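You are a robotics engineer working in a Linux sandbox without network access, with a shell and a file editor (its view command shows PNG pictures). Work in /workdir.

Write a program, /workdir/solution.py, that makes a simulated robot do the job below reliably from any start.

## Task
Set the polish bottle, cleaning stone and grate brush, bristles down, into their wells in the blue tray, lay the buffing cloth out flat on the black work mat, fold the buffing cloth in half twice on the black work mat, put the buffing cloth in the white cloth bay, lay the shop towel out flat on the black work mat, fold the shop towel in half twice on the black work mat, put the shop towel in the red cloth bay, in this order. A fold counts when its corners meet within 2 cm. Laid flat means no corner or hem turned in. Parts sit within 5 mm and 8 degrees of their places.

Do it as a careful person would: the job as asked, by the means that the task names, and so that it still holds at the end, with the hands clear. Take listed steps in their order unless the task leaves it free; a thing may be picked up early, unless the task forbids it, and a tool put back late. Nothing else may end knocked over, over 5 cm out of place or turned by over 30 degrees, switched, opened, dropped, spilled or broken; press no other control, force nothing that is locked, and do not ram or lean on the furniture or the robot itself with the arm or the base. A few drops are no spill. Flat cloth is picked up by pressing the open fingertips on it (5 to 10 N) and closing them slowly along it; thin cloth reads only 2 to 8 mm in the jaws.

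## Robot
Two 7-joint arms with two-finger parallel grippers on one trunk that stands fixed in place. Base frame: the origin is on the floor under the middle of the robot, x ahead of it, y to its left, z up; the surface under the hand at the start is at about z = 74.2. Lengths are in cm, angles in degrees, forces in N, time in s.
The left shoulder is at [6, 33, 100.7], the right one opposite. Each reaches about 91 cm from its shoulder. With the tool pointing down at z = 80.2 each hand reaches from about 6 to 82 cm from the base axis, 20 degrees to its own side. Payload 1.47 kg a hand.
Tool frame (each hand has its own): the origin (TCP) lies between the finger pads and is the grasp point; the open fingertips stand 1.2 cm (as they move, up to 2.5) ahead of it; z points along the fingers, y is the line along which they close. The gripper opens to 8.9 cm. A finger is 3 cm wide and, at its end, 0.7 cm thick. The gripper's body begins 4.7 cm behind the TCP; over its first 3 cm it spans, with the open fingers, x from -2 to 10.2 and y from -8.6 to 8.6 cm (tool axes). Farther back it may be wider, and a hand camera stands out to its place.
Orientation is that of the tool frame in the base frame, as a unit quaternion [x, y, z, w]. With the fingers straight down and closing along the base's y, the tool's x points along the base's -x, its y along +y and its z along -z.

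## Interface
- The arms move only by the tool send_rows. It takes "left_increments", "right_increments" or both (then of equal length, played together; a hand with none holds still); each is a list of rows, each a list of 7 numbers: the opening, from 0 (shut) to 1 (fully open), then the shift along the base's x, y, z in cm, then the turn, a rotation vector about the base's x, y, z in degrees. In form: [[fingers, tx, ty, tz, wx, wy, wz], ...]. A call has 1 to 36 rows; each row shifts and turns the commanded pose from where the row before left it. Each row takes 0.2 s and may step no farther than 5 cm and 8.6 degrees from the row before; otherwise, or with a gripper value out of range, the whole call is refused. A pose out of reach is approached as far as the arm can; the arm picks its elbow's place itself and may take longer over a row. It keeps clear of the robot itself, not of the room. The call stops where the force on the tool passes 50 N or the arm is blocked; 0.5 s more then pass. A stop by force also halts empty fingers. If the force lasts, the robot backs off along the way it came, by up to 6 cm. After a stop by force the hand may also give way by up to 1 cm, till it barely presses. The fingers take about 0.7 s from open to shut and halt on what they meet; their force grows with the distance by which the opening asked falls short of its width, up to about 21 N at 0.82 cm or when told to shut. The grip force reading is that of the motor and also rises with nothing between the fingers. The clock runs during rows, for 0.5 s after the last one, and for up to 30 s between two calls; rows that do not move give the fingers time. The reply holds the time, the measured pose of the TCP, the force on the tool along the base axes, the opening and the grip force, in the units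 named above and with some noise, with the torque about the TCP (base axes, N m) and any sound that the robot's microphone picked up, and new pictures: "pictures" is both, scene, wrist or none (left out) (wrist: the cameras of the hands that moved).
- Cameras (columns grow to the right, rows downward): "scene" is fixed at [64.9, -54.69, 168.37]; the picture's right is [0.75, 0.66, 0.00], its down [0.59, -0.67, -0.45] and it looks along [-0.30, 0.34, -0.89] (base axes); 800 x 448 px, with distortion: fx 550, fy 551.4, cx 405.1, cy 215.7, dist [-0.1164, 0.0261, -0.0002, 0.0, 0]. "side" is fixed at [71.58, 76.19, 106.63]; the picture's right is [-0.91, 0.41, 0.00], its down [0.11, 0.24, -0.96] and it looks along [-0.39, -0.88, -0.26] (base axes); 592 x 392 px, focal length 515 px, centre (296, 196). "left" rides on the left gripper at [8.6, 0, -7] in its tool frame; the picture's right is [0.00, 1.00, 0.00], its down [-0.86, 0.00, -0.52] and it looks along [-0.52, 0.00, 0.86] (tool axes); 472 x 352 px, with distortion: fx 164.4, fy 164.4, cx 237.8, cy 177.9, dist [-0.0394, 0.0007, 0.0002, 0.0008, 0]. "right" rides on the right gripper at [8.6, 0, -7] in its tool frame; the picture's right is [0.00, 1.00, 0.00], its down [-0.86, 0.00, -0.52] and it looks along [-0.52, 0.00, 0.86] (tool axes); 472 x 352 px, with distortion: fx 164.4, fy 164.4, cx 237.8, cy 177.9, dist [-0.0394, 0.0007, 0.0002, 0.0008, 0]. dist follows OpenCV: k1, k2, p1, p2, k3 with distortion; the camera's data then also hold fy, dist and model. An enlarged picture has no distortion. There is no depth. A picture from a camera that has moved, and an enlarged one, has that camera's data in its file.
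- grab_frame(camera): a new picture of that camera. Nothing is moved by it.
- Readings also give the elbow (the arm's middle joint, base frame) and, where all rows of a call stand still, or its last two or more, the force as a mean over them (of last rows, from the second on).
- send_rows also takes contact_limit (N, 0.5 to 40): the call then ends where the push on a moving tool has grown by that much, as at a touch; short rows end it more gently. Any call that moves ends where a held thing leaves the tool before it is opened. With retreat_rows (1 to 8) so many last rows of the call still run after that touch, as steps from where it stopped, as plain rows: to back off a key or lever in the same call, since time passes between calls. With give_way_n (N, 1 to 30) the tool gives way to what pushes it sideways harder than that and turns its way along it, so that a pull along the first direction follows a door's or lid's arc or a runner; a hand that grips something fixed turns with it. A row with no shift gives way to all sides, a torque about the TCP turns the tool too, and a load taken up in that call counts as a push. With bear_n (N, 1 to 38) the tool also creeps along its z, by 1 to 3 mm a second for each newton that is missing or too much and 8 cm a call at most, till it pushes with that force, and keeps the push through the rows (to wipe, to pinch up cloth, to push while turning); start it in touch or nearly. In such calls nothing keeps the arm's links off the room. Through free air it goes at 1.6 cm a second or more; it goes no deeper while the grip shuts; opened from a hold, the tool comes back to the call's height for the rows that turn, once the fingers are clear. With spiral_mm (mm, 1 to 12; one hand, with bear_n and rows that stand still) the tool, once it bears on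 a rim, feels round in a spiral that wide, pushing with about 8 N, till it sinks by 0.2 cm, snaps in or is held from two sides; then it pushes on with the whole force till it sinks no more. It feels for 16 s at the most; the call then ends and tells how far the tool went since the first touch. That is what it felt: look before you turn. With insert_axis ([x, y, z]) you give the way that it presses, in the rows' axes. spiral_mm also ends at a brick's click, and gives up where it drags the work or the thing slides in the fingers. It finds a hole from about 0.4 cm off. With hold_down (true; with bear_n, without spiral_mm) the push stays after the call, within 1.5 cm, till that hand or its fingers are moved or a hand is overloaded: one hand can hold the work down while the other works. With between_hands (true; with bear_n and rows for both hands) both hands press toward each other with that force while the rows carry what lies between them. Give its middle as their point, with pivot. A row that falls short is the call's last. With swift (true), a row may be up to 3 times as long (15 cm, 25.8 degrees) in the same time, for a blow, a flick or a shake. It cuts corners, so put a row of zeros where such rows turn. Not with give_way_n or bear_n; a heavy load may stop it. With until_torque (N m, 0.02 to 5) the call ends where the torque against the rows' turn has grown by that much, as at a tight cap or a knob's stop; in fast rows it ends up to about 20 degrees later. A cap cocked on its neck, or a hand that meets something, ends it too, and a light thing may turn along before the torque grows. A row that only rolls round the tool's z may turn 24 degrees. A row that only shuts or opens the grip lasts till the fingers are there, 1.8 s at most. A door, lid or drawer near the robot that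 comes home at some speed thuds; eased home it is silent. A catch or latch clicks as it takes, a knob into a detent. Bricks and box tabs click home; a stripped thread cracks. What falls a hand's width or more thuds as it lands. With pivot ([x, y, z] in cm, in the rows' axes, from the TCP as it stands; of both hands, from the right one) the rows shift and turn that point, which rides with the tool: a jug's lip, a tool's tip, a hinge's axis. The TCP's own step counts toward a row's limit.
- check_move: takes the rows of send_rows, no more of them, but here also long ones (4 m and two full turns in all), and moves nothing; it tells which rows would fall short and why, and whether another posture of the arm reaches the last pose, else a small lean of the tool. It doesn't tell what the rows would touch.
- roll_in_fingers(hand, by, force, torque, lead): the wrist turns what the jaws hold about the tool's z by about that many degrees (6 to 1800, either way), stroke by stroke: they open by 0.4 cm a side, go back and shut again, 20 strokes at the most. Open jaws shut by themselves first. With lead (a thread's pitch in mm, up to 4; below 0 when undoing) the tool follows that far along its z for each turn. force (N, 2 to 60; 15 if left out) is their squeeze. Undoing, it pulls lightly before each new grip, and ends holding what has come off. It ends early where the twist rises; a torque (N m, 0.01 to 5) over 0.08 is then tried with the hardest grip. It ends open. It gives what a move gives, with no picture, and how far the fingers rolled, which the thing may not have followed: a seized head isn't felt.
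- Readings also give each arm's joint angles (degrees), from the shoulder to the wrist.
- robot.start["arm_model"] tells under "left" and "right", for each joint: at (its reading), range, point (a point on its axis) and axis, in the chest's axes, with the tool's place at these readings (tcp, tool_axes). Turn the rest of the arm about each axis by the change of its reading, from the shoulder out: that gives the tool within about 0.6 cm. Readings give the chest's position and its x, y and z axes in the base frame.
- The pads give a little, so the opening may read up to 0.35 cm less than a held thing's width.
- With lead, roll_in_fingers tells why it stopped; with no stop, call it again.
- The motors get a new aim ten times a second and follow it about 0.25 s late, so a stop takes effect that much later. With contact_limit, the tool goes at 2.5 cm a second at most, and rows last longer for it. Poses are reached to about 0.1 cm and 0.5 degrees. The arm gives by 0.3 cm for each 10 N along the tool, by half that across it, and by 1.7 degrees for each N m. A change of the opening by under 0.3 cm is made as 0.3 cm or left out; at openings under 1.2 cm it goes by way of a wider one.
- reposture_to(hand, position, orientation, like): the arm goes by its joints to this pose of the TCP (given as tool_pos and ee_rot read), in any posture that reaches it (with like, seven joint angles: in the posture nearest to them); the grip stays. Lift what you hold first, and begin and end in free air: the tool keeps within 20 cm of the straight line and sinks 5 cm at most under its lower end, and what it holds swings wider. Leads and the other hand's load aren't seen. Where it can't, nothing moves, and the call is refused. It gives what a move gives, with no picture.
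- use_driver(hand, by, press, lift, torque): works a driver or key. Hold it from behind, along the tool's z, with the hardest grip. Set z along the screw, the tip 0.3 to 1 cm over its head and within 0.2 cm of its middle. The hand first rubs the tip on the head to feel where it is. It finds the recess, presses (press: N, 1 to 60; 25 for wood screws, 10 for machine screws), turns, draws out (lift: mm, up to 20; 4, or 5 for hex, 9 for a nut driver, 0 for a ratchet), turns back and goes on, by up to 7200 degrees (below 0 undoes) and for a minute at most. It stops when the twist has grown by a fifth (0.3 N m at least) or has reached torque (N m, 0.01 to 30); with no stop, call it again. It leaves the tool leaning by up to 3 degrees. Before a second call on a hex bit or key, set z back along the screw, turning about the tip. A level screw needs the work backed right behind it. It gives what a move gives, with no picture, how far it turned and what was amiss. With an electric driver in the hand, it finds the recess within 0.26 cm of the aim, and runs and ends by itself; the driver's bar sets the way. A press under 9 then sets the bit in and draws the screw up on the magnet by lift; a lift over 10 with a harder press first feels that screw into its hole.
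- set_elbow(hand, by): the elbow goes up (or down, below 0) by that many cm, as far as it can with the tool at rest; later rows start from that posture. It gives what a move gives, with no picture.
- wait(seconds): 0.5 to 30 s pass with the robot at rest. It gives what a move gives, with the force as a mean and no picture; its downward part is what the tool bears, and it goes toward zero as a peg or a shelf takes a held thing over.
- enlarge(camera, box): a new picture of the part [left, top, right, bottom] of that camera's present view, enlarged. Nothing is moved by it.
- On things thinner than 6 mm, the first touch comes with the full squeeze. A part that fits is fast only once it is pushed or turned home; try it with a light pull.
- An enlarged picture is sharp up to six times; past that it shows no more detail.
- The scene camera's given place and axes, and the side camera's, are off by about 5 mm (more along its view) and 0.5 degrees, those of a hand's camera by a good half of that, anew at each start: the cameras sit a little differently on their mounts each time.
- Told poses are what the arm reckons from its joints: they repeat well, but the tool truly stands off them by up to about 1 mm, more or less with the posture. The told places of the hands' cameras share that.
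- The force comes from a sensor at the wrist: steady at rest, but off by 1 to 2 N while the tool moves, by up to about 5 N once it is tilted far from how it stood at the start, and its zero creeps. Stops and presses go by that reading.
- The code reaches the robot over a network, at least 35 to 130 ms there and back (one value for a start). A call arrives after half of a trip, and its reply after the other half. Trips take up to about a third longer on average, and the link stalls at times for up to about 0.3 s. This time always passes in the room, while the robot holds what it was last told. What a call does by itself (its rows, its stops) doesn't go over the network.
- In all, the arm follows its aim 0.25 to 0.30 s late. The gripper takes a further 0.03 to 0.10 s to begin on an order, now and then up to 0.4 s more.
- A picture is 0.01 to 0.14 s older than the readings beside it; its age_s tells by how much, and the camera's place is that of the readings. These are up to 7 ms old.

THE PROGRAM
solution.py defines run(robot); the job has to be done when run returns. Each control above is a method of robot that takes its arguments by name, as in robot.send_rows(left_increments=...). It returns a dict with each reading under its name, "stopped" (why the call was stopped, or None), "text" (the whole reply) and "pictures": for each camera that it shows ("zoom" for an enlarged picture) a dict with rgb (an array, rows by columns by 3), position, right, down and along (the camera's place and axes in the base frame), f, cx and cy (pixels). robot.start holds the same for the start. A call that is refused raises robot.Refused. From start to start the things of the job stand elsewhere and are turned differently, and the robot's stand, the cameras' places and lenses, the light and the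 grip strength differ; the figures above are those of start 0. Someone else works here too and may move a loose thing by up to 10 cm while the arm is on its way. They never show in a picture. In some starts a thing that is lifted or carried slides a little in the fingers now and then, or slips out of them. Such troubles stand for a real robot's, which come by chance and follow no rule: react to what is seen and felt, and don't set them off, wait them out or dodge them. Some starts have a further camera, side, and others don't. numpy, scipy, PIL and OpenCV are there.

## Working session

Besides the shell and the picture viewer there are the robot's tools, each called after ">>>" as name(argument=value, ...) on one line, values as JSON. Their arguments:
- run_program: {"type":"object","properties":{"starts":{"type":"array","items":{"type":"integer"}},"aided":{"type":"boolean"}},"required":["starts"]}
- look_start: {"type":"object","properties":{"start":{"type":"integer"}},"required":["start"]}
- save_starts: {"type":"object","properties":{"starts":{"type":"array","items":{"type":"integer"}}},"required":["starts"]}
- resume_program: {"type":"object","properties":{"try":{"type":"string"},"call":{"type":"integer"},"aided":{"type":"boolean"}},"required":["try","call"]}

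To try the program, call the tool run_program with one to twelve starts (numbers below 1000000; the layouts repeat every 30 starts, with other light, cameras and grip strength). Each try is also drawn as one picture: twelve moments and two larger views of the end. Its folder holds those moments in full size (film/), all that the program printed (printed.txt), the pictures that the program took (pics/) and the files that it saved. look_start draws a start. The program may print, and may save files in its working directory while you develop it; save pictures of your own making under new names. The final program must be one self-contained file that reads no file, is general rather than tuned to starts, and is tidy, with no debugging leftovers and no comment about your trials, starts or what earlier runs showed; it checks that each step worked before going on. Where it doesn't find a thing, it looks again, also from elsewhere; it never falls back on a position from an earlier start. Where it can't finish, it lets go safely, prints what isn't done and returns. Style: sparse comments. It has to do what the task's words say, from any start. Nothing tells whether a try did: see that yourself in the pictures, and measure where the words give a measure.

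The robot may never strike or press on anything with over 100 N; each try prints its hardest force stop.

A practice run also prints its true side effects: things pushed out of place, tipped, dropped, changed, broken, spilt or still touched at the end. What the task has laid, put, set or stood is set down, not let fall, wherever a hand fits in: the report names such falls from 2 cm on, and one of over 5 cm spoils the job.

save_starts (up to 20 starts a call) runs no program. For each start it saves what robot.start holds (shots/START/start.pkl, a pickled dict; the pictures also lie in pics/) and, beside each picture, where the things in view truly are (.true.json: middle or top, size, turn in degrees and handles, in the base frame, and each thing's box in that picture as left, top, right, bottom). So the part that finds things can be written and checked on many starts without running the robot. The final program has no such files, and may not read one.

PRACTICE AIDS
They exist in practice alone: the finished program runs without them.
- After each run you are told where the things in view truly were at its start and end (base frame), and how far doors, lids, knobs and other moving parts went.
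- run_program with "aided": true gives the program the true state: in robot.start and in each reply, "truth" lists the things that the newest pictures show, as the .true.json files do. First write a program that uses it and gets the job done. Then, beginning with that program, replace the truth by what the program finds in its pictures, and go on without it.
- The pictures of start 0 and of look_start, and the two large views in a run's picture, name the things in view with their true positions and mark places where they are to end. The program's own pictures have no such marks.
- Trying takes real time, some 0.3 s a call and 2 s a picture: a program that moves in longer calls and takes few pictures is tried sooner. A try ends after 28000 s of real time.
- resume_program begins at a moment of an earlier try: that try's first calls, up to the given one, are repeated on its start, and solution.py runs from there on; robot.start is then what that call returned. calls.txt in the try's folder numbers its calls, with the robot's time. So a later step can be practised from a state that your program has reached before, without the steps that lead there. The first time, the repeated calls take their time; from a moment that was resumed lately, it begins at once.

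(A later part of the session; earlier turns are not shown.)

>>> run_program(starts=[0,1,2,3,5,6,9,10,11,14,17,23], aided=true)

```text
start 0: the program ran to its end; ended at 77 s after 62 calls; force stops 0; side effects: none; picture: runs/048_start0/film.png
truly, at the start (base frame, cm): polish bottle middle [46.0, -0.5, 80.1], turned 168.0 degrees; cleaning stone middle [33.0, -6.5, 76.3], turned -17.0 degrees; grate brush middle [51.1, -21.3, 76.1], turned -60.0 degrees; buffing cloth middle [29.9, 26.3, 74.5], its own corners [[19.6, 39.8, 74.1], [20.8, 13.5, 74.1], [39.4, 12.4, 74.1], [40.0, 38.9, 74.1]], 64% lying open; black work mat top [40.6, -11.1, 74.2], turned -90.0 degrees; white cloth bay top [31.6, -45.3, 74.3], turned -90.0 degrees; shop towel middle [59.6, 26.7, 74.9], its own corners [[54.1, 40.9, 74.1], [45.8, 15.9, 74.2], [67.5, 12.9, 74.1], [72.2, 38.2, 74.1]], 61% lying open; red cloth bay top [49.6, -45.3, 74.3], turned -90.0 degrees; care kit tray middle [40.6, -42.1, 75.5], turned -90.0 degrees
truly, at the end (base frame, cm): polish bottle middle [27.7, -32.6, 80.3], turned 168.0 degrees; cleaning stone middle [36.5, -32.5, 76.5], turned -90.0 degrees; grate brush middle [49.7, -32.4, 76.4], turned -90.0 degrees; buffing cloth middle [29.9, 26.3, 74.5], its own corners [[19.6, 39.8, 74.1], [20.8, 13.5, 74.1], [39.4, 12.4, 74.1], [40.0, 38.9, 74.1]], 64% lying open; black work mat top [40.6, -11.1, 74.2], turned -90.0 degrees; white cloth bay top [31.6, -45.3, 74.3], turned -90.0 degrees; shop towel middle [59.6, 26.7, 74.9], its own corners [[54.1, 40.9, 74.1], [45.8, 15.9, 74.2], [67.5, 12.9, 74.1], [72.2, 38.2, 74.1]], 61% lying open; red cloth bay top [49.6, -45.3, 74.3], turned -90.0 degrees; care kit tray middle [40.6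, -42.1, 75.5], turned -90.0 degrees; polish carton middle [80.2, 34.1, 80.5], turned -88.0 degrees
, 0.2, -0.8] op 3.71 gf 21.1
     ([45.9, -0.4, 85.7], 168.0, 0)
over t 31.4 real 29 stop None | r [ 27.6  -32.56  83.96] yaw -179.9 F [0.3, 0.0, -1.1] op 3.71 gf 21.0
     ([27.5, -32.5, 82.6], 168.0, 0)
down t 33.4 real 31 stop ): the force on the tool changed | r [ 27.76 -32.59  81.73] yaw -179.9 F [-0.3, -0.2, 0.9] op 3.71 gf 20.4
  END [0.05 0.  ] ([27.7, -32.6, 80.3], 168.0, 0)
shut cleaning stone t 43.4 real 40 stop None | r [33.17 -6.51 78.44] yaw -107.0 F [0.3, 0.1, 0.5] op 3.14 gf 20.8
     ([33.1, -6.6, 76.3], -17.0, 0)
up t 44.4 real 42 stop None | r [33.12 -6.55 83.93] yaw -107.0 F [0.1, 0.6, 0.5] op 2.21 gf 0.1
     ([33.5, -5.8, 76.3], -17.0, 1)
over t 44.8 real 42 stop ): the held thing left the tool; | r [33.14 -6.58 83.92] yaw -107.1 F [0.1, 0.2, 0.3] op 0.0 gf 16.9
     ([33.5, -5.8, 76.3], -17.0, 0)
SLIP 0.0
right_gripper_force: 16.9
right_joint angles: [88.0, -7.1, -44.2, 146.2, -8.0, 38.9, -22.6]
right_elbow: [9.69, -33.03, 130.19]
right joints allow a turn about the tool's z of: [200.0, -190.0]
chest position: [0.01, -0.0, 100.7]
chest axes: [[1.0, 0.0, 0.0], [0.0, 1.0, 0.0], [0.0, 0.0, 1.0]]
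stopped in row 1 (right hand): the held thing left the tool; the commanded pose is now the measured one
     ([33.5, -5.8, 76.3], -17.0, 0)
shut cleaning stone t 53.1 real 50 stop None | r [33.54 -5.81 78.39] yaw -106.9 F [-0.1, 0.0, 0.5] op 3.07 gf 21.0
     ([33.6, -5.8, 76.3], -17.0, 0)
up t 54.2 real 51 stop None | r [33.53 -5.84 83.91] yaw -106.8 F [-0.4, -0.1, -0.2] op 3.07 gf 20.7
     ([33.5, -5.8, 81.8], -17.0, 0)
over t 57.0 real 54 stop None | r [ 36.53 -32.51  80.93] yaw -180.5 F [0.7, -0.6, 0.0] op 3.07 gf 20.7
     ([36.5, -32.5, 78.8], -90.0, 0)
down t 58.9 real 56 stop ): the force on the tool changed | r [ 36.46 -32.52  78.66] yaw -180.0 F [-0.9, 0.2, 1.6] op 3.07 gf 21.6
  END [-0.05  0.05] ([36.5, -32.5, 76.5], -90.0, 0)
shut grate brush t 69.6 real 67 stop None | r [ 51.21 -21.29  78.43] yaw -149.8 F [-0.1, -0.4, 0.4] op 2.91 gf 20.3
     ([51.1, -21.3, 76.1], -60.0, 0)
up t 70.6 real 69 stop None | r [ 51.16 -21.32  83.88] yaw -149.8 F [0.3, 0.0, -0.5] op 2.91 gf 20.1
     ([51.1, -21.4, 81.5], -60.0, 0)
over t 72.2 real 72 stop None | r [ 49.87 -32.6   80.85] yaw -180.0 F [-0.2, -0.3, -0.3] op 2.91 gf 20.7
     ([49.7, -32.5, 78.5], -90.0, 0)
down t 74.2 real 74 stop ): the force on the tool changed | r [ 49.83 -32.52  78.73] yaw -179.8 F [-0.4, -0.5, 0.6] op 2.88 gf 20.6
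  END [-0.1   0.15] ([49.7, -32.4, 76.4], -90.0, 1)

start 1: the program ran to its end; ended at 69 s after 52 calls; force stops 0; side effects: none; picture: runs/048_start1/film.png
truly, at the start (base frame, cm): polish bottle middle [43.7, 3.0, 80.1], turned -26.0 degrees; cleaning stone middle [37.0, -5.3, 76.3], turned 163.0 degrees; grate brush middle [52.6, -4.1, 76.1], turned 173.0 degrees; buffing cloth middle [30.0, 30.7, 74.5], its own corners [[19.8, 44.4, 74.1], [20.4, 18.2, 74.1], [39.2, 16.7, 74.1], [40.4, 42.9, 74.1]], 64% lying open; black work mat top [40.6, -1.1, 74.2], turned -90.0 degrees; white cloth bay top [31.6, -35.3, 74.3], turned -90.0 degrees; shop towel middle [53.9, 38.5, 74.8], its own corners [[45.8, 51.4, 74.1], [42.3, 25.4, 74.1], [64.4, 26.4, 74.1], [64.1, 52.2, 74.1]], 61% lying open; red cloth bay top [49.6, -35.3, 74.3], turned -90.0 degrees; care kit tray middle [40.6, -32.1, 75.5], turned -90.0 degrees; polish carton middle [80.2, 44.1, 80.5], turned -88.0 degrees
truly, at the end (base frame, cm): polish bottle middle [29.2, -12.6, 76.1], turned 0.0 degrees; cleaning stone middle [36.5, -22.5, 76.5], turned 90.0 degrees; grate brush middle [49.7, -22.4, 76.4], turned 90.0 degrees; buffing cloth middle [30.0, 30.7, 74.5], its own corners [[19.8, 44.4, 74.1], [20.4, 18.2, 74.1], [39.2, 16.7, 74.1], [40.4, 42.9, 74.1]], 64% lying open; black work mat top [40.6, -1.1, 74.2], turned -90.0 degrees; white cloth bay top [31.6, -35.3, 74.3], turned -90.0 degrees; shop towel middle [53.9, 38.5, 74.8], its own corners [[45.8, 51.4, 74.1], [42.3, 25.4, 74.1], [64.4, 26.4, 74.1], [64.1, 52.2, 74.1]], 61% lying open; red cloth bay top [49.6, -35.3, 74.3], turned -90.0 degrees; care kit tray middle [40.6, -32.1, 75.5], turned -90.0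 degrees; polish carton middle [80.2, 44.1, 80.5], turned -88.0 degrees
[83.1, -19.8, -50.8, 120.1, -15.9, 73.4, -141.2]
shut polish bottle t 27.7 real 24 stop None | r [43.79  2.92 81.51] yaw -179.9 F [-0.2, 0.5, 0.2] op 3.78 gf 25.1
     ([43.7, 2.9, 80.2], -26.0, 0)
up t 28.8 real 26 stop None | r [43.68  2.94 87.02] yaw -179.8 F [0.1, 0.3, -1.1] op 3.78 gf 24.5
     ([43.6, 3.0, 85.7], -26.0, 0)
over t 31.9 real 30 stop ): the arm was blocked (forearm  | r [ 29.16 -19.93  86.75] yaw -179.2 F [-0.3, 0.3, -1.2] op 3.78 gf 24.7
     ([29.1, -19.9, 85.4], -25.0, 0)
SLIP  50.1]
right_elbow: [1.5, -48.21, 125.89]
right joints allow a turn about the tool's z of: [200.0, -260.0]
the right forearm leant on something, up to 38 N
chest position: [-0.01, -0.01, 100.71]
chest axes: [[1.0, 0.0, 0.0], [0.0, 1.0, 0.0], [0.0, 0.0, 1.0]]
stops so far: 1
stopped in row 9 (right hand): the arm was blocked (forearm on something outside); the commanded pose is now the measured one
     ([29.2, -12.6, 76.1], 0.0, 90)
polish bottle TIPPED {'name': 'polish bottle', 'centre': [29.2, -12.6, 76.1], 'size': [3.8, 3.8, 11.9], 'yaw': 0.0, 'tilt': 90, 'foot_top_z': [73.7, 78.5]}
shut cleaning stone t 43.5 real 40 stop None | r [37.02 -5.33 78.35] yaw -106.8 F [-0.2, 0.1, 0.1] op 3.08 gf 24.7
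     ([36.9, -5.3, 76.3], 163.0, 0)
up t 44.5 real 42 stop None | r [36.96 -5.36 83.87] yaw -106.8 F [0.0, -0.2, -0.7] op 3.08 gf 24.8
     ([36.9, -5.4, 81.8], 163.0, 0)
over t 47.3 real 45 stop None | r [ 36.6  -22.52  80.91] yaw -180.0 F [0.1, -0.3, -0.9] op 3.08 gf 24.5
     ([36.5, -22.4, 78.9], 90.0, 0)
down t 49.3 real 47 stop ): the force on the tool changed | r [ 36.62 -22.53  78.7 ] yaw -180.1 F [0.0, 0.7, 0.6] op 3.08 gf 25.0
  END [-0.05  0.05] ([36.5, -22.5, 76.5], 90.0, 0)
shut grate brush t 60.3 real 56 stop None | r [52.57 -4.06 78.46] yaw -97.0 F [-0.5, -0.7, 2.8] op 2.89 gf 24.7
     ([52.5, -4.1, 76.1], 173.0, 0)
up t 61.4 real 58 stop None | r [52.59 -4.09 83.86] yaw -97.0 F [-0.1, 0.6, -0.6] op 2.89 gf 24.6
     ([52.5, -4.1, 81.5], 173.0, 0)
over t 64.4 real 61 stop None | r [ 49.82 -22.62  80.78] yaw -179.7 F [-0.4, -0.1, -0.3] op 2.89 gf 24.5
     ([49.7, -22.5, 78.4], 90.0, 0)
down t 66.4 real 64 stop ): the force on the tool changed | r [ 49.88 -22.55  78.77] yaw -180.2 F [-0.2, -0.4, 0.1] op 2.89 gf 24.3
  END [-0.1   0.15] ([49.7, -22.4, 76.4], 90.0, 1)

start 2: the program ran to its end; ended at 67 s after 50 calls; force stops 0; side effects: none; picture: runs/048_start2/film.png
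truly, at the start (base frame, cm): polish bottle middle [43.4, 13.4, 80.1], turned 151.0 degrees; cleaning stone middle [55.3, 2.2, 76.3], turned -63.0 degrees; grate brush middle [44.3, -4.5, 76.1], turned -144.0 degrees; buffing cloth middle [35.1, 41.8, 74.6], its own corners [[25.0, 55.5, 74.1], [25.4, 29.5, 74.1], [44.5, 28.0, 74.1], [45.3, 54.0, 74.1]], 62% lying open; black work mat top [45.6, 3.9, 74.2], turned -90.0 degrees; white cloth bay top [36.6, -30.3, 74.3], turned -90.0 degrees; shop towel middle [65.0, 41.6, 74.8], its own corners [[55.4, 53.5, 74.1], [55.0, 27.3, 74.2], [76.9, 30.8, 74.1], [73.5, 56.4, 74.1]], 61% lying open; red cloth bay top [54.6, -30.3, 74.3], turned -90.0 degrees; care kit tray middle [45.6, -27.1, 75.5], turned -90.0 degrees
truly, at the end (base frame, cm): polish bottle middle [32.7, -17.6, 80.3], turned 151.0 degrees; cleaning stone middle [41.6, -17.6, 76.5], turned -90.0 degrees; grate brush middle [54.7, -17.5, 76.4], turned -90.0 degrees; buffing cloth middle [35.1, 41.8, 74.6], its own corners [[25.0, 55.5, 74.1], [25.4, 29.5, 74.1], [44.5, 28.0, 74.1], [45.3, 54.0, 74.1]], 62% lying open; black work mat top [45.6, 3.9, 74.2], turned -90.0 degrees; white cloth bay top [36.6, -30.3, 74.3], turned -90.0 degrees; shop towel middle [65.0, 41.6, 74.8], its own corners [[55.4, 53.5, 74.1], [55.0, 27.3, 74.2], [76.9, 30.8, 74.1], [73.5, 56.4, 74.1]], 61% lying open; red cloth bay top [54.6, -30.3, 74.3], turned -90.0 degrees; care kit tray middle [45.6, -27.1, 75.5], turned -90.0 degrees; polish carton middle [85.2, 49.1, 80.5], turned -88.0 degrees
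[45.9, -15.2, -8.3, 123.8, -2.3, 71.3, -141.3]
shut polish bottle t 26.9 real 24 stop None | r [43.49 13.48 81.49] yaw -180.2 F [0.0, 0.0, 0.3] op 3.81 gf 27.5
     ([43.4, 13.4, 80.2], 151.0, 0)
up t 27.8 real 25 stop None | r [43.45 13.44 86.94] yaw -180.2 F [0.1, 0.0, -1.3] op 3.81 gf 27.9
     ([43.4, 13.4, 85.6], 151.0, 0)
over t 31.2 real 29 stop None | r [ 32.74 -17.47  84.11] yaw -179.7 F [0.0, 0.1, -1.1] op 3.81 gf 27.8
     ([32.6, -17.5, 82.8], 152.0, 0)
down t 33.1 real 31 stop ): the force on the tool changed | r [ 32.78 -17.6   81.67] yaw -180.1 F [0.0, -0.6, 1.2] op 3.81 gf 27.8
  END [-0.05  0.  ] ([32.6, -17.6, 80.3], 151.0, 0)
shut cleaning stone t 44.0 real 40 stop None | r [55.27  2.2  78.44] yaw -152.8 F [0.0, -0.2, 0.2] op 3.08 gf 27.9
     ([55.3, 2.2, 76.3], -63.0, 0)
up t 45.0 real 42 stop None | r [55.23  2.16 83.84] yaw -152.8 F [0.4, 0.0, -0.6] op 3.08 gf 28.3
     ([55.3, 2.1, 81.7], -63.0, 0)
over t 47.1 real 44 stop None | r [ 41.56 -17.57  80.96] yaw -180.0 F [0.0, -0.2, -0.4] op 3.08 gf 28.0
     ([41.6, -17.6, 78.8], -90.0, 0)
down t 49.0 real 46 stop ): the force on the tool changed | r [ 41.59 -17.51  78.69] yaw -180.0 F [-0.2, -0.3, 0.2] op 3.08 gf 28.0
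  END [ 0.05 -0.05] ([41.6, -17.6, 76.5], -90.0, 0)
shut grate brush t 59.1 real 56 stop None | r [44.3  -4.55 78.35] yaw -234.1 F [-0.4, 0.1, 0.3] op 2.87 gf 28.3
     ([44.3, -4.5, 76.1], -144.0, 1)
up t 60.2 real 58 stop None | r [44.27 -4.54 83.94] yaw -234.1 F [0.1, 0.2, -0.6] op 2.87 gf 27.8
     ([44.2, -4.5, 81.7], -144.0, 1)
over t 63.1 real 62 stop None | r [ 54.83 -17.55  80.86] yaw -180.1 F [0.0, 0.1, -0.8] op 2.87 gf 28.0
     ([54.8, -17.6, 78.6], -90.0, 1)
down t 65.0 real 64 stop ): the force on the tool changed | r [ 54.76 -17.48  78.72] yaw -179.7 F [-0.1, -0.1, 0.7] op 2.87 gf 27.5
  END [-0.1   0.05] ([54.7, -17.5, 76.4], -90.0, 1)

start 3: the program ran to its end; ended at 75 s after 58 calls; force stops 0; side effects: none; picture: runs/048_start3/film.png
truly, at the start (base frame, cm): polish bottle middle [64.3, -3.0, 80.1], turned 178.0 degrees; cleaning stone middle [56.7, 7.2, 76.3], turned 52.0 degrees; grate brush middle [49.4, -6.0, 76.1], turned 103.0 degrees; buffing cloth middle [47.0, 32.6, 74.6], its own corners [[36.5, 46.2, 74.1], [38.3, 19.6, 74.1], [56.9, 19.1, 74.1], [56.5, 45.3, 74.1]], 62% lying open; black work mat top [55.6, -1.1, 74.2], turned -90.0 degrees; white cloth bay top [46.6, -35.3, 74.3], turned -90.0 degrees; shop towel middle [73.2, 37.6, 74.8], its own corners [[62.5, 48.4, 74.1], [64.8, 22.3, 74.1], [86.0, 28.1, 74.1], [80.1, 53.2, 74.1]], 61% lying open; red cloth bay top [64.6, -35.3, 74.3], turned -90.0 degrees; care kit tray middle [55.6, -32.1, 75.5], turned -90.0 degrees
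truly, at the end (base frame, cm): polish bottle middle [42.5, -22.5, 80.3], turned 178.0 degrees; cleaning stone middle [66.1, 9.6, 76.3], turned 52.0 degrees; grate brush middle [64.5, -22.5, 76.4], turned 90.0 degrees; buffing cloth middle [47.0, 32.6, 74.6], its own corners [[36.5, 46.2, 74.1], [38.3, 19.6, 74.1], [56.9, 19.1, 74.1], [56.5, 45.3, 74.1]], 62% lying open; black work mat top [55.6, -1.1, 74.2], turned -90.0 degrees; white cloth bay top [46.4, -35.3, 74.3], turned -90.0 degrees; shop towel middle [73.2, 37.6, 74.8], its own corners [[62.5, 48.4, 74.1], [64.8, 22.3, 74.1], [86.0, 28.1, 74.1], [80.1, 53.2, 74.1]], 61% lying open; red cloth bay top [64.4, -35.2, 74.3], turned -90.0 degrees; care kit tray middle [55.4, -32.0, 75.5], turned -90.0 degrees; polish carton middle [95.2, 44.1, 80.5], turned -88.0 degrees
.2, -13.9, 24.6, 13.3, 81.4, 70.3]
right_elbow: [29.68, -15.8, 105.79]
right hand out of reach, approached as far as the arm can: row 2 (row 2: the arm is stretched; short by 0.6 cm and 1.0 degrees)
right joints allow a turn about the tool's z of: [100.0, -250.0]
chest position: [0.01, -0.01, 100.69]
chest axes: [[1.0, 0.0, 0.0], [0.0, 1.0, 0.0], [0.0, 0.0, 1.0]]
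SHORT {'right': (array([66.03,  9.55, 78.4 ]), array([65.88,  9.51, 85.94]))} time_s: 47.9
left_tool_pos: [57.67, 36.96, 103.96]
left_ee_rot: [1.0, 0.0, 0.001, 0.002]
left_ft_force: [0.4, 0.0, 0.0]
left_wrist_torque: [0.01, 0.06, 0.0]
left_opening: 8.88
left_gripper_force: 0.0
left_joint angles: [15.0, 8.0, -21.0, 95.9, 3.1, 76.5, -6.7]
left_elbow: [15.11, 32.5, 129.0]
right_tool_pos: [65.88, 9.51, 85.94]
right_ee_rot: [0.946, -0.323, 0.02, -0.027]
right_ft_force: [0.1, -0.3, 0.1]
right_wrist_torque: [0.05, 0.01, 0.0]
right_opening: 5.48
right_gripper_force: 0.0
right_joint angles: [37.9, 72.0, -12.9, 22.5, 12.5, 82.2, 70.6]
right_elbow: [30.02, -15.81, 104.9]
right hand out of reach, approached as far as the arm can: row 1 (row 1: the arm is stretched; short by 1.8 cm and 2.0 degrees)
right joints allow a turn about the tool's z of: [100.0, -250.0]
chest position: [0.01, -0.01, 100.69]
chest axes: [[1.0, 0.0, 0.0], [0.0, 1.0, 0.0], [0.0, 0.0, 1.0]]
shut cleaning stone t 50.2 real 54 stop None | r [65.88  9.52 85.94] yaw -217.7 F [-0.1, -0.1, 0.1] op 0.0 gf 22.6
     ([66.1, 9.6, 76.3], 52.0, 0)
up t 51.1 real 55 stop None | r [65.9   9.46 83.84] yaw -217.7 F [0.1, -0.2, -0.3] op 0.0 gf 22.3
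     ([66.1, 9.6, 76.3], 52.0, 0)
over t 54.6 real 58 stop None | r [ 51.64 -22.45  81.06] yaw -180.0 F [0.0, 0.0, 0.0] op 0.0 gf 22.1
     ([66.1, 9.6, 76.3], 52.0, 0)
down t 56.8 real 59 stop None | r [ 51.55 -22.53  77.73] yaw -180.0 F [0.0, 0.0, 0.1] op 0.0 gf 22.2
  END [14.55 32.15] ([66.1, 9.6, 76.3], 52.0, 0)
shut grate brush t 67.1 real 69 stop None | r [49.48 -6.06 78.39] yaw -167.0 F [0.2, 0.2, 0.0] op 2.88 gf 27.3
     ([49.4, -6.1, 76.1], 103.0, 0)
up t 68.1 real 71 stop None | r [49.49 -6.04 83.85] yaw -167.0 F [-0.2, 0.0, -1.4] op 2.88 gf 27.1
     ([49.4, -6.1, 81.5], 103.0, 0)
over t 70.9 real 74 stop None | r [ 64.68 -22.34  81.1 ] yaw -179.9 F [0.1, 0.2, -0.7] op 2.88 gf 27.7
     ([64.6, -22.4, 78.8], 90.0, 0)
down t 72.9 real 75 stop ): the force on the tool changed | r [ 64.58 -22.36  78.78] yaw -179.9 F [-0.1, 0.1, -0.7] op 2.88 gf 28.1
  END [-0.1  -0.05] ([64.5, -22.5, 76.4], 90.0, 1)

start 5: the program ran to its end; ended at 66 s after 50 calls; force stops 0; side effects: none; picture: runs/048_start5/film.png
truly, at the start (base frame, cm): polish bottle middle [43.4, 4.6, 80.1], turned 37.0 degrees; cleaning stone middle [28.2, -13.1, 76.3], turned -147.0 degrees; grate brush middle [45.6, -7.5, 76.1], turned 125.0 degrees; buffing cloth middle [30.2, 28.8, 74.6], its own corners [[19.6, 42.2, 74.1], [21.3, 15.9, 74.1], [40.1, 15.3, 74.1], [39.9, 41.4, 74.1]], 63% lying open; black work mat top [40.6, -6.1, 74.2], turned -90.0 degrees; white cloth bay top [31.6, -40.3, 74.3], turned -90.0 degrees; shop towel middle [58.7, 27.5, 74.8], its own corners [[49.0, 39.3, 74.1], [48.8, 13.2, 74.1], [70.7, 16.9, 74.1], [67.1, 42.4, 74.1]], 60% lying open; red cloth bay top [49.6, -40.3, 74.3], turned -90.0 degrees; care kit tray middle [40.6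, -37.1, 75.5], turned -90.0 degrees
truly, at the end (base frame, cm): polish bottle middle [27.7, -27.6, 80.3], turned 38.0 degrees; cleaning stone middle [37.1, -27.5, 77.5], turned -90.0 degrees; grate brush middle [49.9, -27.4, 76.3], turned 90.0 degrees; buffing cloth middle [30.2, 28.8, 74.6], its own corners [[19.6, 42.2, 74.1], [21.3, 15.9, 74.1], [40.1, 15.3, 74.1], [39.9, 41.4, 74.1]], 63% lying open; black work mat top [40.6, -6.1, 74.2], turned -90.0 degrees; white cloth bay top [31.6, -40.3, 74.3], turned -90.0 degrees; shop towel middle [58.7, 27.5, 74.8], its own corners [[49.0, 39.3, 74.1], [48.8, 13.2, 74.1], [70.7, 16.9, 74.1], [67.1, 42.4, 74.1]], 60% lying open; red cloth bay top [49.6, -40.3, 74.3], turned -90.0 degrees; care kit tray middle [40.6, -37.1, 75.5], turned -90.0 degrees; polish carton middle [80.2, 39.1, 80.5], turned -88.0 degrees
[81.2, -27.7, -49.6, 124.1, -21.5, 75.7, -139.2]
shut polish bottle t 26.6 real 27 stop None | r [43.39  4.61 81.5 ] yaw -180.1 F [-0.3, -0.1, -0.4] op 3.76 gf 27.6
     ([43.4, 4.7, 80.2], 37.0, 0)
up t 27.6 real 29 stop None | r [43.43  4.55 87.01] yaw -180.2 F [0.0, 0.1, -1.4] op 3.76 gf 27.9
     ([43.4, 4.6, 85.7], 37.0, 0)
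over t 30.9 real 33 stop None | r [ 27.74 -27.51  84.05] yaw -180.1 F [0.0, 0.3, -1.8] op 3.76 gf 28.0
     ([27.8, -27.5, 82.7], 37.0, 0)
down t 32.8 real 36 stop ): the force on the tool changed | r [ 27.68 -27.58  81.63] yaw -179.7 F [-1.4, -0.9, 1.2] op 3.76 gf 28.0
  END [0.05 0.  ] ([27.7, -27.6, 80.3], 38.0, 0)
shut cleaning stone t 43.2 real 45 stop None | r [ 28.23 -13.08  78.44] yaw -237.1 F [-0.5, 0.1, -0.4] op 3.08 gf 27.8
     ([28.3, -13.1, 76.3], -147.0, 0)
up t 44.3 real 47 stop None | r [ 28.09 -13.1   83.91] yaw -237.1 F [-0.4, -0.1, -0.5] op 3.08 gf 28.1
     ([28.2, -13.2, 81.8], -147.0, 0)
over t 46.6 real 50 stop None | r [ 36.67 -27.58  80.87] yaw -180.1 F [-0.7, 0.0, -0.9] op 3.08 gf 27.2
     ([36.8, -27.5, 78.7], -90.0, 0)
down t 47.8 real 51 stop ): the force on the tool changed | r [ 36.65 -27.51  80.37] yaw -180.1 F [-0.6, -0.5, -0.7] op 3.08 gf 27.4
  END [0.55 0.05] ([37.1, -27.5, 77.5], -90.0, 17)
shut grate brush t 58.3 real 62 stop None | r [45.64 -7.45 78.4 ] yaw -144.8 F [-0.2, 0.3, -0.2] op 2.89 gf 27.6
     ([45.6, -7.4, 76.1], 125.0, 0)
up t 59.3 real 63 stop None | r [45.65 -7.45 83.89] yaw -144.8 F [-0.3, 0.1, -1.1] op 2.89 gf 27.5
     ([45.6, -7.4, 81.6], 125.0, 0)
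over t 61.4 real 66 stop None | r [ 49.76 -27.56  80.88] yaw -180.2 F [0.1, -0.2, -1.2] op 2.89 gf 27.5
     ([49.8, -27.5, 78.6], 90.0, 0)
down t 63.2 real 68 stop ): the force on the tool changed | r [ 49.84 -27.48  78.74] yaw -179.8 F [0.8, -0.2, -0.5] op 2.89 gf 27.6
  END [0.1  0.15] ([49.9, -27.4, 76.3], 90.0, 0)

start 6: the program ran to its end; ended at 75 s after 59 calls; force stops 0; side effects: none; picture: runs/048_start6/film.png
truly, at the start (base frame, cm): polish bottle middle [50.9, -1.6, 80.1], turned -151.0 degrees; cleaning stone middle [47.1, -19.4, 76.3], turned -10.0 degrees; grate brush middle [39.1, -3.9, 76.1], turned 59.0 degrees; buffing cloth middle [29.2, 23.2, 74.6], its own corners [[18.3, 36.4, 74.1], [20.6, 10.1, 74.1], [39.4, 9.9, 74.1], [38.6, 36.0, 74.1]], 63% lying open; black work mat top [40.6, -11.1, 74.2], turned -90.0 degrees; white cloth bay top [31.6, -45.3, 74.3], turned -90.0 degrees; shop towel middle [55.6, 21.7, 74.9], its own corners [[47.1, 34.4, 74.1], [44.2, 8.4, 74.1], [66.5, 10.0, 74.1], [65.4, 35.6, 74.1]], 61% lying open; red cloth bay top [49.6, -45.3, 74.3], turned -90.0 degrees; care kit tray middle [40.6, -42.1, 75.5], turned -90.0 degrees
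truly, at the end (base frame, cm): polish bottle middle [27.7, -32.7, 80.3], turned -155.0 degrees; cleaning stone middle [36.6, -32.6, 76.5], turned -90.0 degrees; grate brush middle [49.8, -32.5, 76.4], turned 90.0 degrees; buffing cloth middle [29.2, 23.2, 74.6], its own corners [[18.3, 36.4, 74.1], [20.6, 10.1, 74.1], [39.4, 9.9, 74.1], [38.6, 36.0, 74.1]], 63% lying open; black work mat top [40.6, -11.1, 74.2], turned -90.0 degrees; white cloth bay top [31.6, -45.3, 74.3], turned -90.0 degrees; shop towel middle [55.6, 21.7, 74.9], its own corners [[47.1, 34.4, 74.1], [44.2, 8.4, 74.1], [66.5, 10.0, 74.1], [65.4, 35.6, 74.1]], 61% lying open; red cloth bay top [49.6, -45.3, 74.3], turned -90.0 degrees; care kit tray middle [40.6, -42.1, 75.5], turned -90.0 degrees; polish carton middle [80.2, 34.1, 80.5], turned -88.0 degrees
 0.3] op 3.79 gf 27.8
     ([50.9, -1.6, 80.2], -151.0, 0)
over t 28.3 real 28 stop ): the held thing left the tool; | r [50.95 -1.65 87.09] yaw -179.9 F [-1.0, -0.7, 1.9] op 2.33 gf 27.7
     ([50.9, -1.9, 80.2], -155.0, 2)
SLIP 33
right_gripper_force: 27.7
right_joint angles: [69.1, 25.5, -38.8, 106.1, 19.5, 54.9, 21.6]
right_elbow: [14.88, -18.91, 125.41]
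right joints allow a turn about the tool's z of: [170.0, -210.0]
chest position: [-0.01, 0.03, 100.7]
chest axes: [[1.0, 0.0, 0.0], [0.0, 1.0, 0.0], [0.0, 0.0, 1.0]]
stopped in row 2 (right hand): the held thing left the tool; the commanded pose is now the measured one
     ([50.9, -2.1, 80.1], -155.0, 0)
shut polish bottle t 35.0 real 35 stop None | r [50.96 -2.13 81.51] yaw -180.3 F [0.0, -0.4, 0.0] op 3.76 gf 27.6
     ([50.9, -2.1, 80.2], -155.0, 0)
up t 36.0 real 37 stop None | r [50.91 -2.07 86.97] yaw -180.3 F [-0.6, -0.2, -1.6] op 3.76 gf 27.3
     ([50.9, -2.1, 85.6], -155.0, 0)
over t 38.8 real 40 stop None | r [ 27.56 -32.57  84.05] yaw -179.8 F [0.2, -0.4, -1.3] op 3.76 gf 28.1
     ([27.5, -32.6, 82.7], -155.0, 0)
down t 40.7 real 42 stop ): the force on the tool changed | r [ 27.75 -32.66  81.73] yaw -179.8 F [-1.1, -0.6, 1.0] op 3.76 gf 28.6
  END [ 0.05 -0.1 ] ([27.7, -32.7, 80.3], -155.0, 0)
shut cleaning stone t 50.8 real 52 stop None | r [ 47.16 -19.36  78.38] yaw -100.1 F [0.0, -0.2, 0.2] op 3.08 gf 27.6
     ([47.2, -19.3, 76.3], -10.0, 0)
up t 51.9 real 54 stop None | r [ 47.14 -19.37  83.92] yaw -100.1 F [0.4, -0.2, 0.0] op 3.08 gf 27.4
     ([47.1, -19.3, 81.9], -10.0, 0)
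over t 54.7 real 57 stop None | r [ 36.53 -32.62  80.93] yaw -180.0 F [0.5, 0.5, -0.3] op 3.08 gf 28.2
     ([36.6, -32.6, 78.9], -90.0, 0)
down t 56.6 real 59 stop ): the force on the tool changed | r [ 36.57 -32.6   78.69] yaw -180.0 F [-1.1, -1.0, 2.0] op 3.08 gf 28.1
  END [ 0.05 -0.05] ([36.6, -32.6, 76.5], -90.0, 0)
shut grate brush t 66.3 real 69 stop None | r [39.12 -3.93 78.42] yaw -211.3 F [-0.1, 0.3, 0.2] op 2.92 gf 27.5
     ([39.1, -3.9, 76.1], 59.0, 0)
up t 67.3 real 70 stop None | r [39.06 -3.95 83.86] yaw -211.3 F [0.1, -0.2, -0.8] op 2.92 gf 27.4
     ([39.0, -3.9, 81.6], 59.0, 0)
over t 70.5 real 74 stop None | r [ 49.76 -32.47  80.96] yaw -179.7 F [0.2, 0.1, -0.9] op 2.92 gf 27.8
     ([49.7, -32.5, 78.6], 91.0, 0)
down t 72.6 real 77 stop ): the force on the tool changed | r [ 49.85 -32.47  78.71] yaw -179.9 F [0.1, -0.5, 0.2] op 2.92 gf 27.1
  END [0.   0.05] ([49.8, -32.5, 76.4], 90.0, 1)

start 9: the program ran to its end; ended at 64 s after 50 calls; force stops 0; side effects: none; picture: runs/048_start9/film.png
truly, at the start (base frame, cm): polish bottle middle [46.0, 8.9, 80.1], turned 34.0 degrees; cleaning stone middle [59.8, 9.8, 76.3], turned 100.0 degrees; grate brush middle [42.6, -1.7, 76.1], turned 109.0 degrees; buffing cloth middle [35.0, 39.1, 74.6], its own corners [[24.5, 52.5, 74.1], [26.0, 26.3, 74.1], [44.7, 25.4, 74.1], [44.8, 51.5, 74.1]], 62% lying open; black work mat top [45.6, 3.9, 74.2], turned -90.0 degrees; white cloth bay top [36.6, -30.3, 74.3], turned -90.0 degrees; shop towel middle [61.6, 38.3, 74.8], its own corners [[51.3, 49.6, 74.1], [52.5, 23.3, 74.2], [74.0, 28.2, 74.1], [69.1, 53.6, 74.1]], 60% lying open; red cloth bay top [54.6, -30.3, 74.3], turned -90.0 degrees; care kit tray middle [45.6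, -27.1, 75.5], turned -90.0 degrees
truly, at the end (base frame, cm): polish bottle middle [32.8, -17.5, 80.3], turned 34.0 degrees; cleaning stone middle [41.5, -17.5, 76.5], turned 90.0 degrees; grate brush middle [54.8, -17.5, 76.4], turned 90.0 degrees; buffing cloth middle [35.0, 39.1, 74.6], its own corners [[24.5, 52.5, 74.1], [26.0, 26.3, 74.1], [44.7, 25.4, 74.1], [44.8, 51.5, 74.1]], 62% lying open; black work mat top [45.6, 3.9, 74.2], turned -90.0 degrees; white cloth bay top [36.6, -30.3, 74.3], turned -90.0 degrees; shop towel middle [61.6, 38.3, 74.8], its own corners [[51.3, 49.6, 74.1], [52.5, 23.3, 74.2], [74.0, 28.2, 74.1], [69.1, 53.6, 74.1]], 60% lying open; red cloth bay top [54.6, -30.3, 74.3], turned -90.0 degrees; care kit tray middle [45.6, -27.1, 75.5], turned -90.0 degrees
[38.4, -5.8, 3.9, 114.5, 0.4, 71.4, -137.9]
shut polish bottle t 27.6 real 28 stop None | r [45.97  8.88 81.62] yaw -179.9 F [-0.7, 0.7, 2.7] op 3.8 gf 27.8
     ([46.0, 8.9, 80.2], 34.0, 1)
up t 28.6 real 30 stop None | r [45.97  8.82 86.86] yaw -180.0 F [-0.4, -0.1, -1.4] op 3.8 gf 27.7
     ([46.0, 8.8, 85.4], 34.0, 1)
over t 31.0 real 33 stop None | r [ 32.66 -17.58  84.14] yaw -179.9 F [-0.2, 0.4, -1.0] op 3.8 gf 28.0
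     ([32.7, -17.6, 82.7], 34.0, 1)
down t 32.9 real 34 stop ): the force on the tool changed | r [ 32.75 -17.55  81.8 ] yaw -179.9 F [-0.8, -0.5, 1.3] op 3.8 gf 27.5
  END [0.15 0.1 ] ([32.8, -17.5, 80.3], 34.0, 0)
shut cleaning stone t 43.0 real 46 stop None | r [59.82  9.82 78.4 ] yaw -170.4 F [-0.3, 0.1, 0.2] op 3.07 gf 27.6
     ([59.8, 9.8, 76.3], 100.0, 0)
up t 44.0 real 48 stop None | r [59.78  9.84 83.88] yaw -170.4 F [-0.2, 0.0, -0.1] op 3.07 gf 28.0
     ([59.8, 9.8, 81.8], 100.0, 0)
over t 46.6 real 53 stop None | r [ 41.49 -17.59  80.81] yaw -179.8 F [-0.3, 0.2, -1.0] op 3.07 gf 27.4
     ([41.5, -17.6, 78.7], 90.0, 0)
down t 48.6 real 55 stop ): the force on the tool changed | r [ 41.54 -17.49  78.69] yaw -179.8 F [-0.6, 0.2, 0.4] op 3.07 gf 27.9
  END [-0.05  0.05] ([41.5, -17.5, 76.5], 90.0, 0)
shut grate brush t 57.4 real 64 stop None | r [42.62 -1.68 78.47] yaw -161.2 F [0.1, 0.5, 0.1] op 2.89 gf 27.1
     ([42.6, -1.7, 76.1], 109.0, 0)
up t 58.3 real 66 stop None | r [42.62 -1.77 83.92] yaw -161.2 F [-0.4, 0.5, -0.8] op 2.89 gf 28.0
     ([42.6, -1.8, 81.5], 109.0, 0)
over t 60.3 real 69 stop None | r [ 54.86 -17.53  80.93] yaw -180.0 F [-0.2, 0.5, -0.6] op 2.89 gf 28.2
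     ([54.8, -17.5, 78.1], 90.0, 0)
down t 62.0 real 71 stop ): the force on the tool changed | r [ 54.82 -17.52  79.28] yaw -180.0 F [0.1, 0.7, -0.8] op 2.89 gf 27.4
  END [0.   0.05] ([54.8, -17.5, 76.4], 90.0, 1)

start 10: the program ran to its end; ended at 69 s after 50 calls; force stops 0; side effects: none; picture: runs/048_start10/film.png
truly, at the start (base frame, cm): polish bottle middle [54.4, -2.2, 80.1], turned -38.0 degrees; cleaning stone middle [45.6, -12.7, 76.3], turned -79.0 degrees; grate brush middle [68.0, 2.0, 76.1], turned 46.0 degrees; buffing cloth middle [39.8, 32.7, 74.6], its own corners [[29.5, 46.2, 74.1], [30.7, 20.0, 74.1], [49.5, 19.0, 74.1], [49.7, 45.1, 74.1]], 63% lying open; black work mat top [50.6, -1.1, 74.2], turned -90.0 degrees; white cloth bay top [41.6, -35.3, 74.3], turned -90.0 degrees; shop towel middle [64.3, 35.2, 74.9], its own corners [[55.5, 47.7, 74.1], [53.2, 21.6, 74.2], [75.3, 23.6, 74.1], [73.8, 49.3, 74.1]], 61% lying open; red cloth bay top [59.6, -35.3, 74.3], turned -90.0 degrees; care kit tray middle [50.6, -32.1, 75.5], turned -90.0 degrees
truly, at the end (base frame, cm): polish bottle middle [37.7, -22.7, 80.3], turned -38.0 degrees; cleaning stone middle [46.6, -22.5, 76.5], turned -90.0 degrees; grate brush middle [59.7, -22.4, 76.4], turned 90.0 degrees; buffing cloth middle [39.8, 32.7, 74.6], its own corners [[29.5, 46.2, 74.1], [30.7, 20.0, 74.1], [49.5, 19.0, 74.1], [49.7, 45.1, 74.1]], 63% lying open; black work mat top [50.6, -1.1, 74.2], turned -90.0 degrees; white cloth bay top [41.6, -35.3, 74.3], turned -90.0 degrees; shop towel middle [64.3, 35.2, 74.9], its own corners [[55.5, 47.7, 74.1], [53.2, 21.6, 74.2], [75.3, 23.6, 74.1], [73.8, 49.3, 74.1]], 61% lying open; red cloth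 bay top [59.6, -35.3, 74.3], turned -90.0 degrees; care kit tray middle [50.6, -32.1, 75.5], turned -90.0 degrees; polish carton middle [90.2, 44.1, 80.5], turned -88.0 degrees
[83.9, -25.3, -51.4, 122.4, -20.3, 75.0, -139.1]
shut polish bottle t 28.5 real 23 stop None | r [54.36 -2.2  81.54] yaw -180.3 F [0.4, 0.3, 0.1] op 3.76 gf 27.7
     ([54.4, -2.2, 80.2], -38.0, 0)
up t 29.5 real 25 stop None | r [54.36 -2.15 87.04] yaw -180.3 F [0.1, 0.2, -1.5] op 3.76 gf 28.2
     ([54.4, -2.1, 85.7], -38.0, 0)
over t 32.5 real 28 stop None | r [ 37.69 -22.47  83.86] yaw -179.7 F [-0.1, 0.4, -1.3] op 3.76 gf 27.8
     ([37.7, -22.4, 82.5], -37.0, 1)
down t 34.6 real 30 stop ): the force on the tool changed | r [ 37.72 -22.64  81.73] yaw -180.2 F [-0.2, -0.1, 1.2] op 3.76 gf 28.0
  END [ 0.05 -0.1 ] ([37.7, -22.7, 80.3], -38.0, 0)
shut cleaning stone t 44.5 real 38 stop None | r [ 45.56 -12.72  78.43] yaw -168.9 F [0.4, 0.3, 0.1] op 3.12 gf 27.7
     ([45.6, -12.7, 76.3], -79.0, 0)
up t 45.6 real 39 stop None | r [ 45.55 -12.79  83.89] yaw -168.9 F [0.2, 0.4, -0.4] op 3.12 gf 27.7
     ([45.6, -12.8, 81.7], -79.0, 0)
over t 47.8 real 42 stop None | r [ 46.54 -22.41  80.86] yaw -179.9 F [0.1, 0.1, -0.4] op 3.12 gf 27.8
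     ([46.6, -22.4, 78.7], -90.0, 0)
down t 49.7 real 43 stop ): the force on the tool changed | r [ 46.53 -22.57  78.68] yaw -179.9 F [0.0, -0.2, 0.8] op 3.12 gf 28.1
  END [0.05 0.05] ([46.6, -22.5, 76.5], -90.0, 0)
shut grate brush t 61.6 real 54 stop None | r [67.97  1.86 78.37] yaw -224.2 F [0.0, 0.4, 0.0] op 2.88 gf 27.6
     ([67.9, 1.9, 76.1], 46.0, 0)
up t 62.7 real 56 stop None | r [68.    1.86 83.93] yaw -224.2 F [0.0, 0.5, -0.9] op 2.88 gf 27.9
     ([68.0, 1.9, 81.7], 46.0, 0)
over t 64.9 real 59 stop None | r [ 59.87 -22.66  81.01] yaw -180.1 F [-0.3, -0.3, -0.2] op 2.88 gf 27.7
     ([59.7, -22.6, 78.6], 90.0, 0)
down t 66.9 real 60 stop ): the force on the tool changed | r [ 59.77 -22.46  78.77] yaw -180.1 F [0.1, -0.1, 0.4] op 2.88 gf 27.4
  END [-0.1   0.15] ([59.7, -22.4, 76.4], 90.0, 1)

start 11: the program ran to its end; ended at 70 s after 50 calls; force stops 0; side effects: none; picture: runs/048_start11/film.png
truly, at the start (base frame, cm): polish bottle middle [68.6, 0.9, 80.1], turned -104.0 degrees; cleaning stone middle [51.9, 8.5, 76.3], turned 107.0 degrees; grate brush middle [43.6, 2.1, 76.1], turned -6.0 degrees; buffing cloth middle [47.0, 32.6, 74.6], its own corners [[36.5, 46.2, 74.1], [38.3, 19.6, 74.1], [56.9, 19.1, 74.1], [56.5, 45.3, 74.1]], 62% lying open; black work mat top [55.6, -1.1, 74.2], turned -90.0 degrees; white cloth bay top [46.6, -35.3, 74.3], turned -90.0 degrees; shop towel middle [70.9, 32.0, 74.8], its own corners [[63.9, 45.5, 74.1], [58.3, 20.0, 74.2], [80.6, 19.3, 74.1], [82.1, 44.9, 74.1]], 61% lying open; red cloth bay top [64.6, -35.3, 74.3], turned -90.0 degrees; care kit tray middle [55.6, -32.1, 75.5], turned -90.0 degrees
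truly, at the end (base frame, cm): polish bottle middle [42.7, -22.6, 80.3], turned -104.0 degrees; cleaning stone middle [51.6, -22.6, 76.5], turned 90.0 degrees; grate brush middle [64.6, -22.5, 76.4], turned -90.0 degrees; buffing cloth middle [47.0, 32.6, 74.6], its own corners [[36.5, 46.2, 74.1], [38.3, 19.6, 74.1], [56.9, 19.1, 74.1], [56.5, 45.3, 74.1]], 62% lying open; black work mat top [55.6, -1.1, 74.2], turned -90.0 degrees; white cloth bay top [46.6, -35.3, 74.3], turned -90.0 degrees; shop towel middle [70.9, 32.0, 74.8], its own corners [[63.9, 45.5, 74.1], [58.3, 20.0, 74.2], [80.6, 19.3, 74.1], [82.1, 44.9, 74.1]], 61% lying open; red cloth bay top [64.6, -35.3, 74.3], turned -90.0 degrees; care kit tray middle [55.6, -32.1, 75.5], turned -90.0 degrees; polish carton middle [95.2, 44.1, 80.5], turned -88.0 degrees
[83.1, -20.0, -50.7, 120.4, -16.0, 73.1, -141.0]
shut polish bottle t 27.9 real 27 stop None | r [68.66  0.91 81.57] yaw -180.2 F [-0.4, 0.5, 0.5] op 3.66 gf 27.8
     ([68.6, 0.9, 80.2], -104.0, 1)
up t 28.9 real 29 stop None | r [68.61  0.85 86.9 ] yaw -180.2 F [-0.3, -0.3, -1.3] op 3.66 gf 28.0
     ([68.6, 0.8, 85.5], -104.0, 1)
over t 31.6 real 32 stop None | r [ 42.7  -22.64  84.12] yaw -180.1 F [-0.1, 0.3, -1.1] op 3.66 gf 27.4
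     ([42.7, -22.7, 82.7], -104.0, 1)
down t 33.5 real 34 stop ): the force on the tool changed | r [ 42.74 -22.54  81.71] yaw -180.1 F [0.0, -0.3, 0.1] op 3.66 gf 28.3
  END [0.05 0.  ] ([42.7, -22.6, 80.3], -104.0, 0)
shut cleaning stone t 43.2 real 44 stop None | r [51.93  8.55 78.37] yaw -162.8 F [-0.2, 0.0, 0.2] op 3.07 gf 27.8
     ([51.9, 8.5, 76.3], 107.0, 0)
up t 44.2 real 46 stop None | r [51.97  8.57 83.96] yaw -162.8 F [-0.1, -0.2, -0.5] op 3.07 gf 27.6
     ([51.9, 8.5, 81.9], 107.0, 0)
over t 46.7 real 49 stop None | r [ 51.52 -22.58  80.89] yaw -180.1 F [-0.4, 0.0, 0.0] op 3.07 gf 27.4
     ([51.5, -22.6, 78.8], 90.0, 0)
down t 48.7 real 51 stop ): the force on the tool changed | r [ 51.63 -22.51  78.73] yaw -180.2 F [0.1, -0.6, 0.9] op 3.07 gf 27.5
  END [ 0.05 -0.05] ([51.6, -22.6, 76.5], 90.0, 0)
shut grate brush t 59.6 real 60 stop None | r [43.73  2.16 78.39] yaw -95.7 F [-0.3, -0.5, 0.3] op 2.92 gf 27.7
     ([43.7, 2.0, 76.1], -6.0, 0)
up t 60.6 real 62 stop None | r [43.67  2.11 83.86] yaw -95.7 F [-0.4, -0.3, -0.6] op 2.92 gf 27.4
     ([43.6, 2.0, 81.6], -6.0, 0)
over t 64.4 real 66 stop None | r [ 64.81 -22.48  80.93] yaw -180.3 F [-0.5, 0.1, -0.6] op 2.89 gf 28.0
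     ([64.7, -22.5, 78.7], -90.0, 0)
down t 66.2 real 68 stop ): the force on the tool changed | r [ 64.77 -22.45  78.76] yaw -180.2 F [-0.3, 0.0, 0.1] op 2.89 gf 27.3
  END [-0.2   0.05] ([64.6, -22.5, 76.4], -90.0, 1)

start 14: the program ran to its end; ended at 72 s after 58 calls; force stops 0; side effects: none; picture: runs/048_start14/film.png
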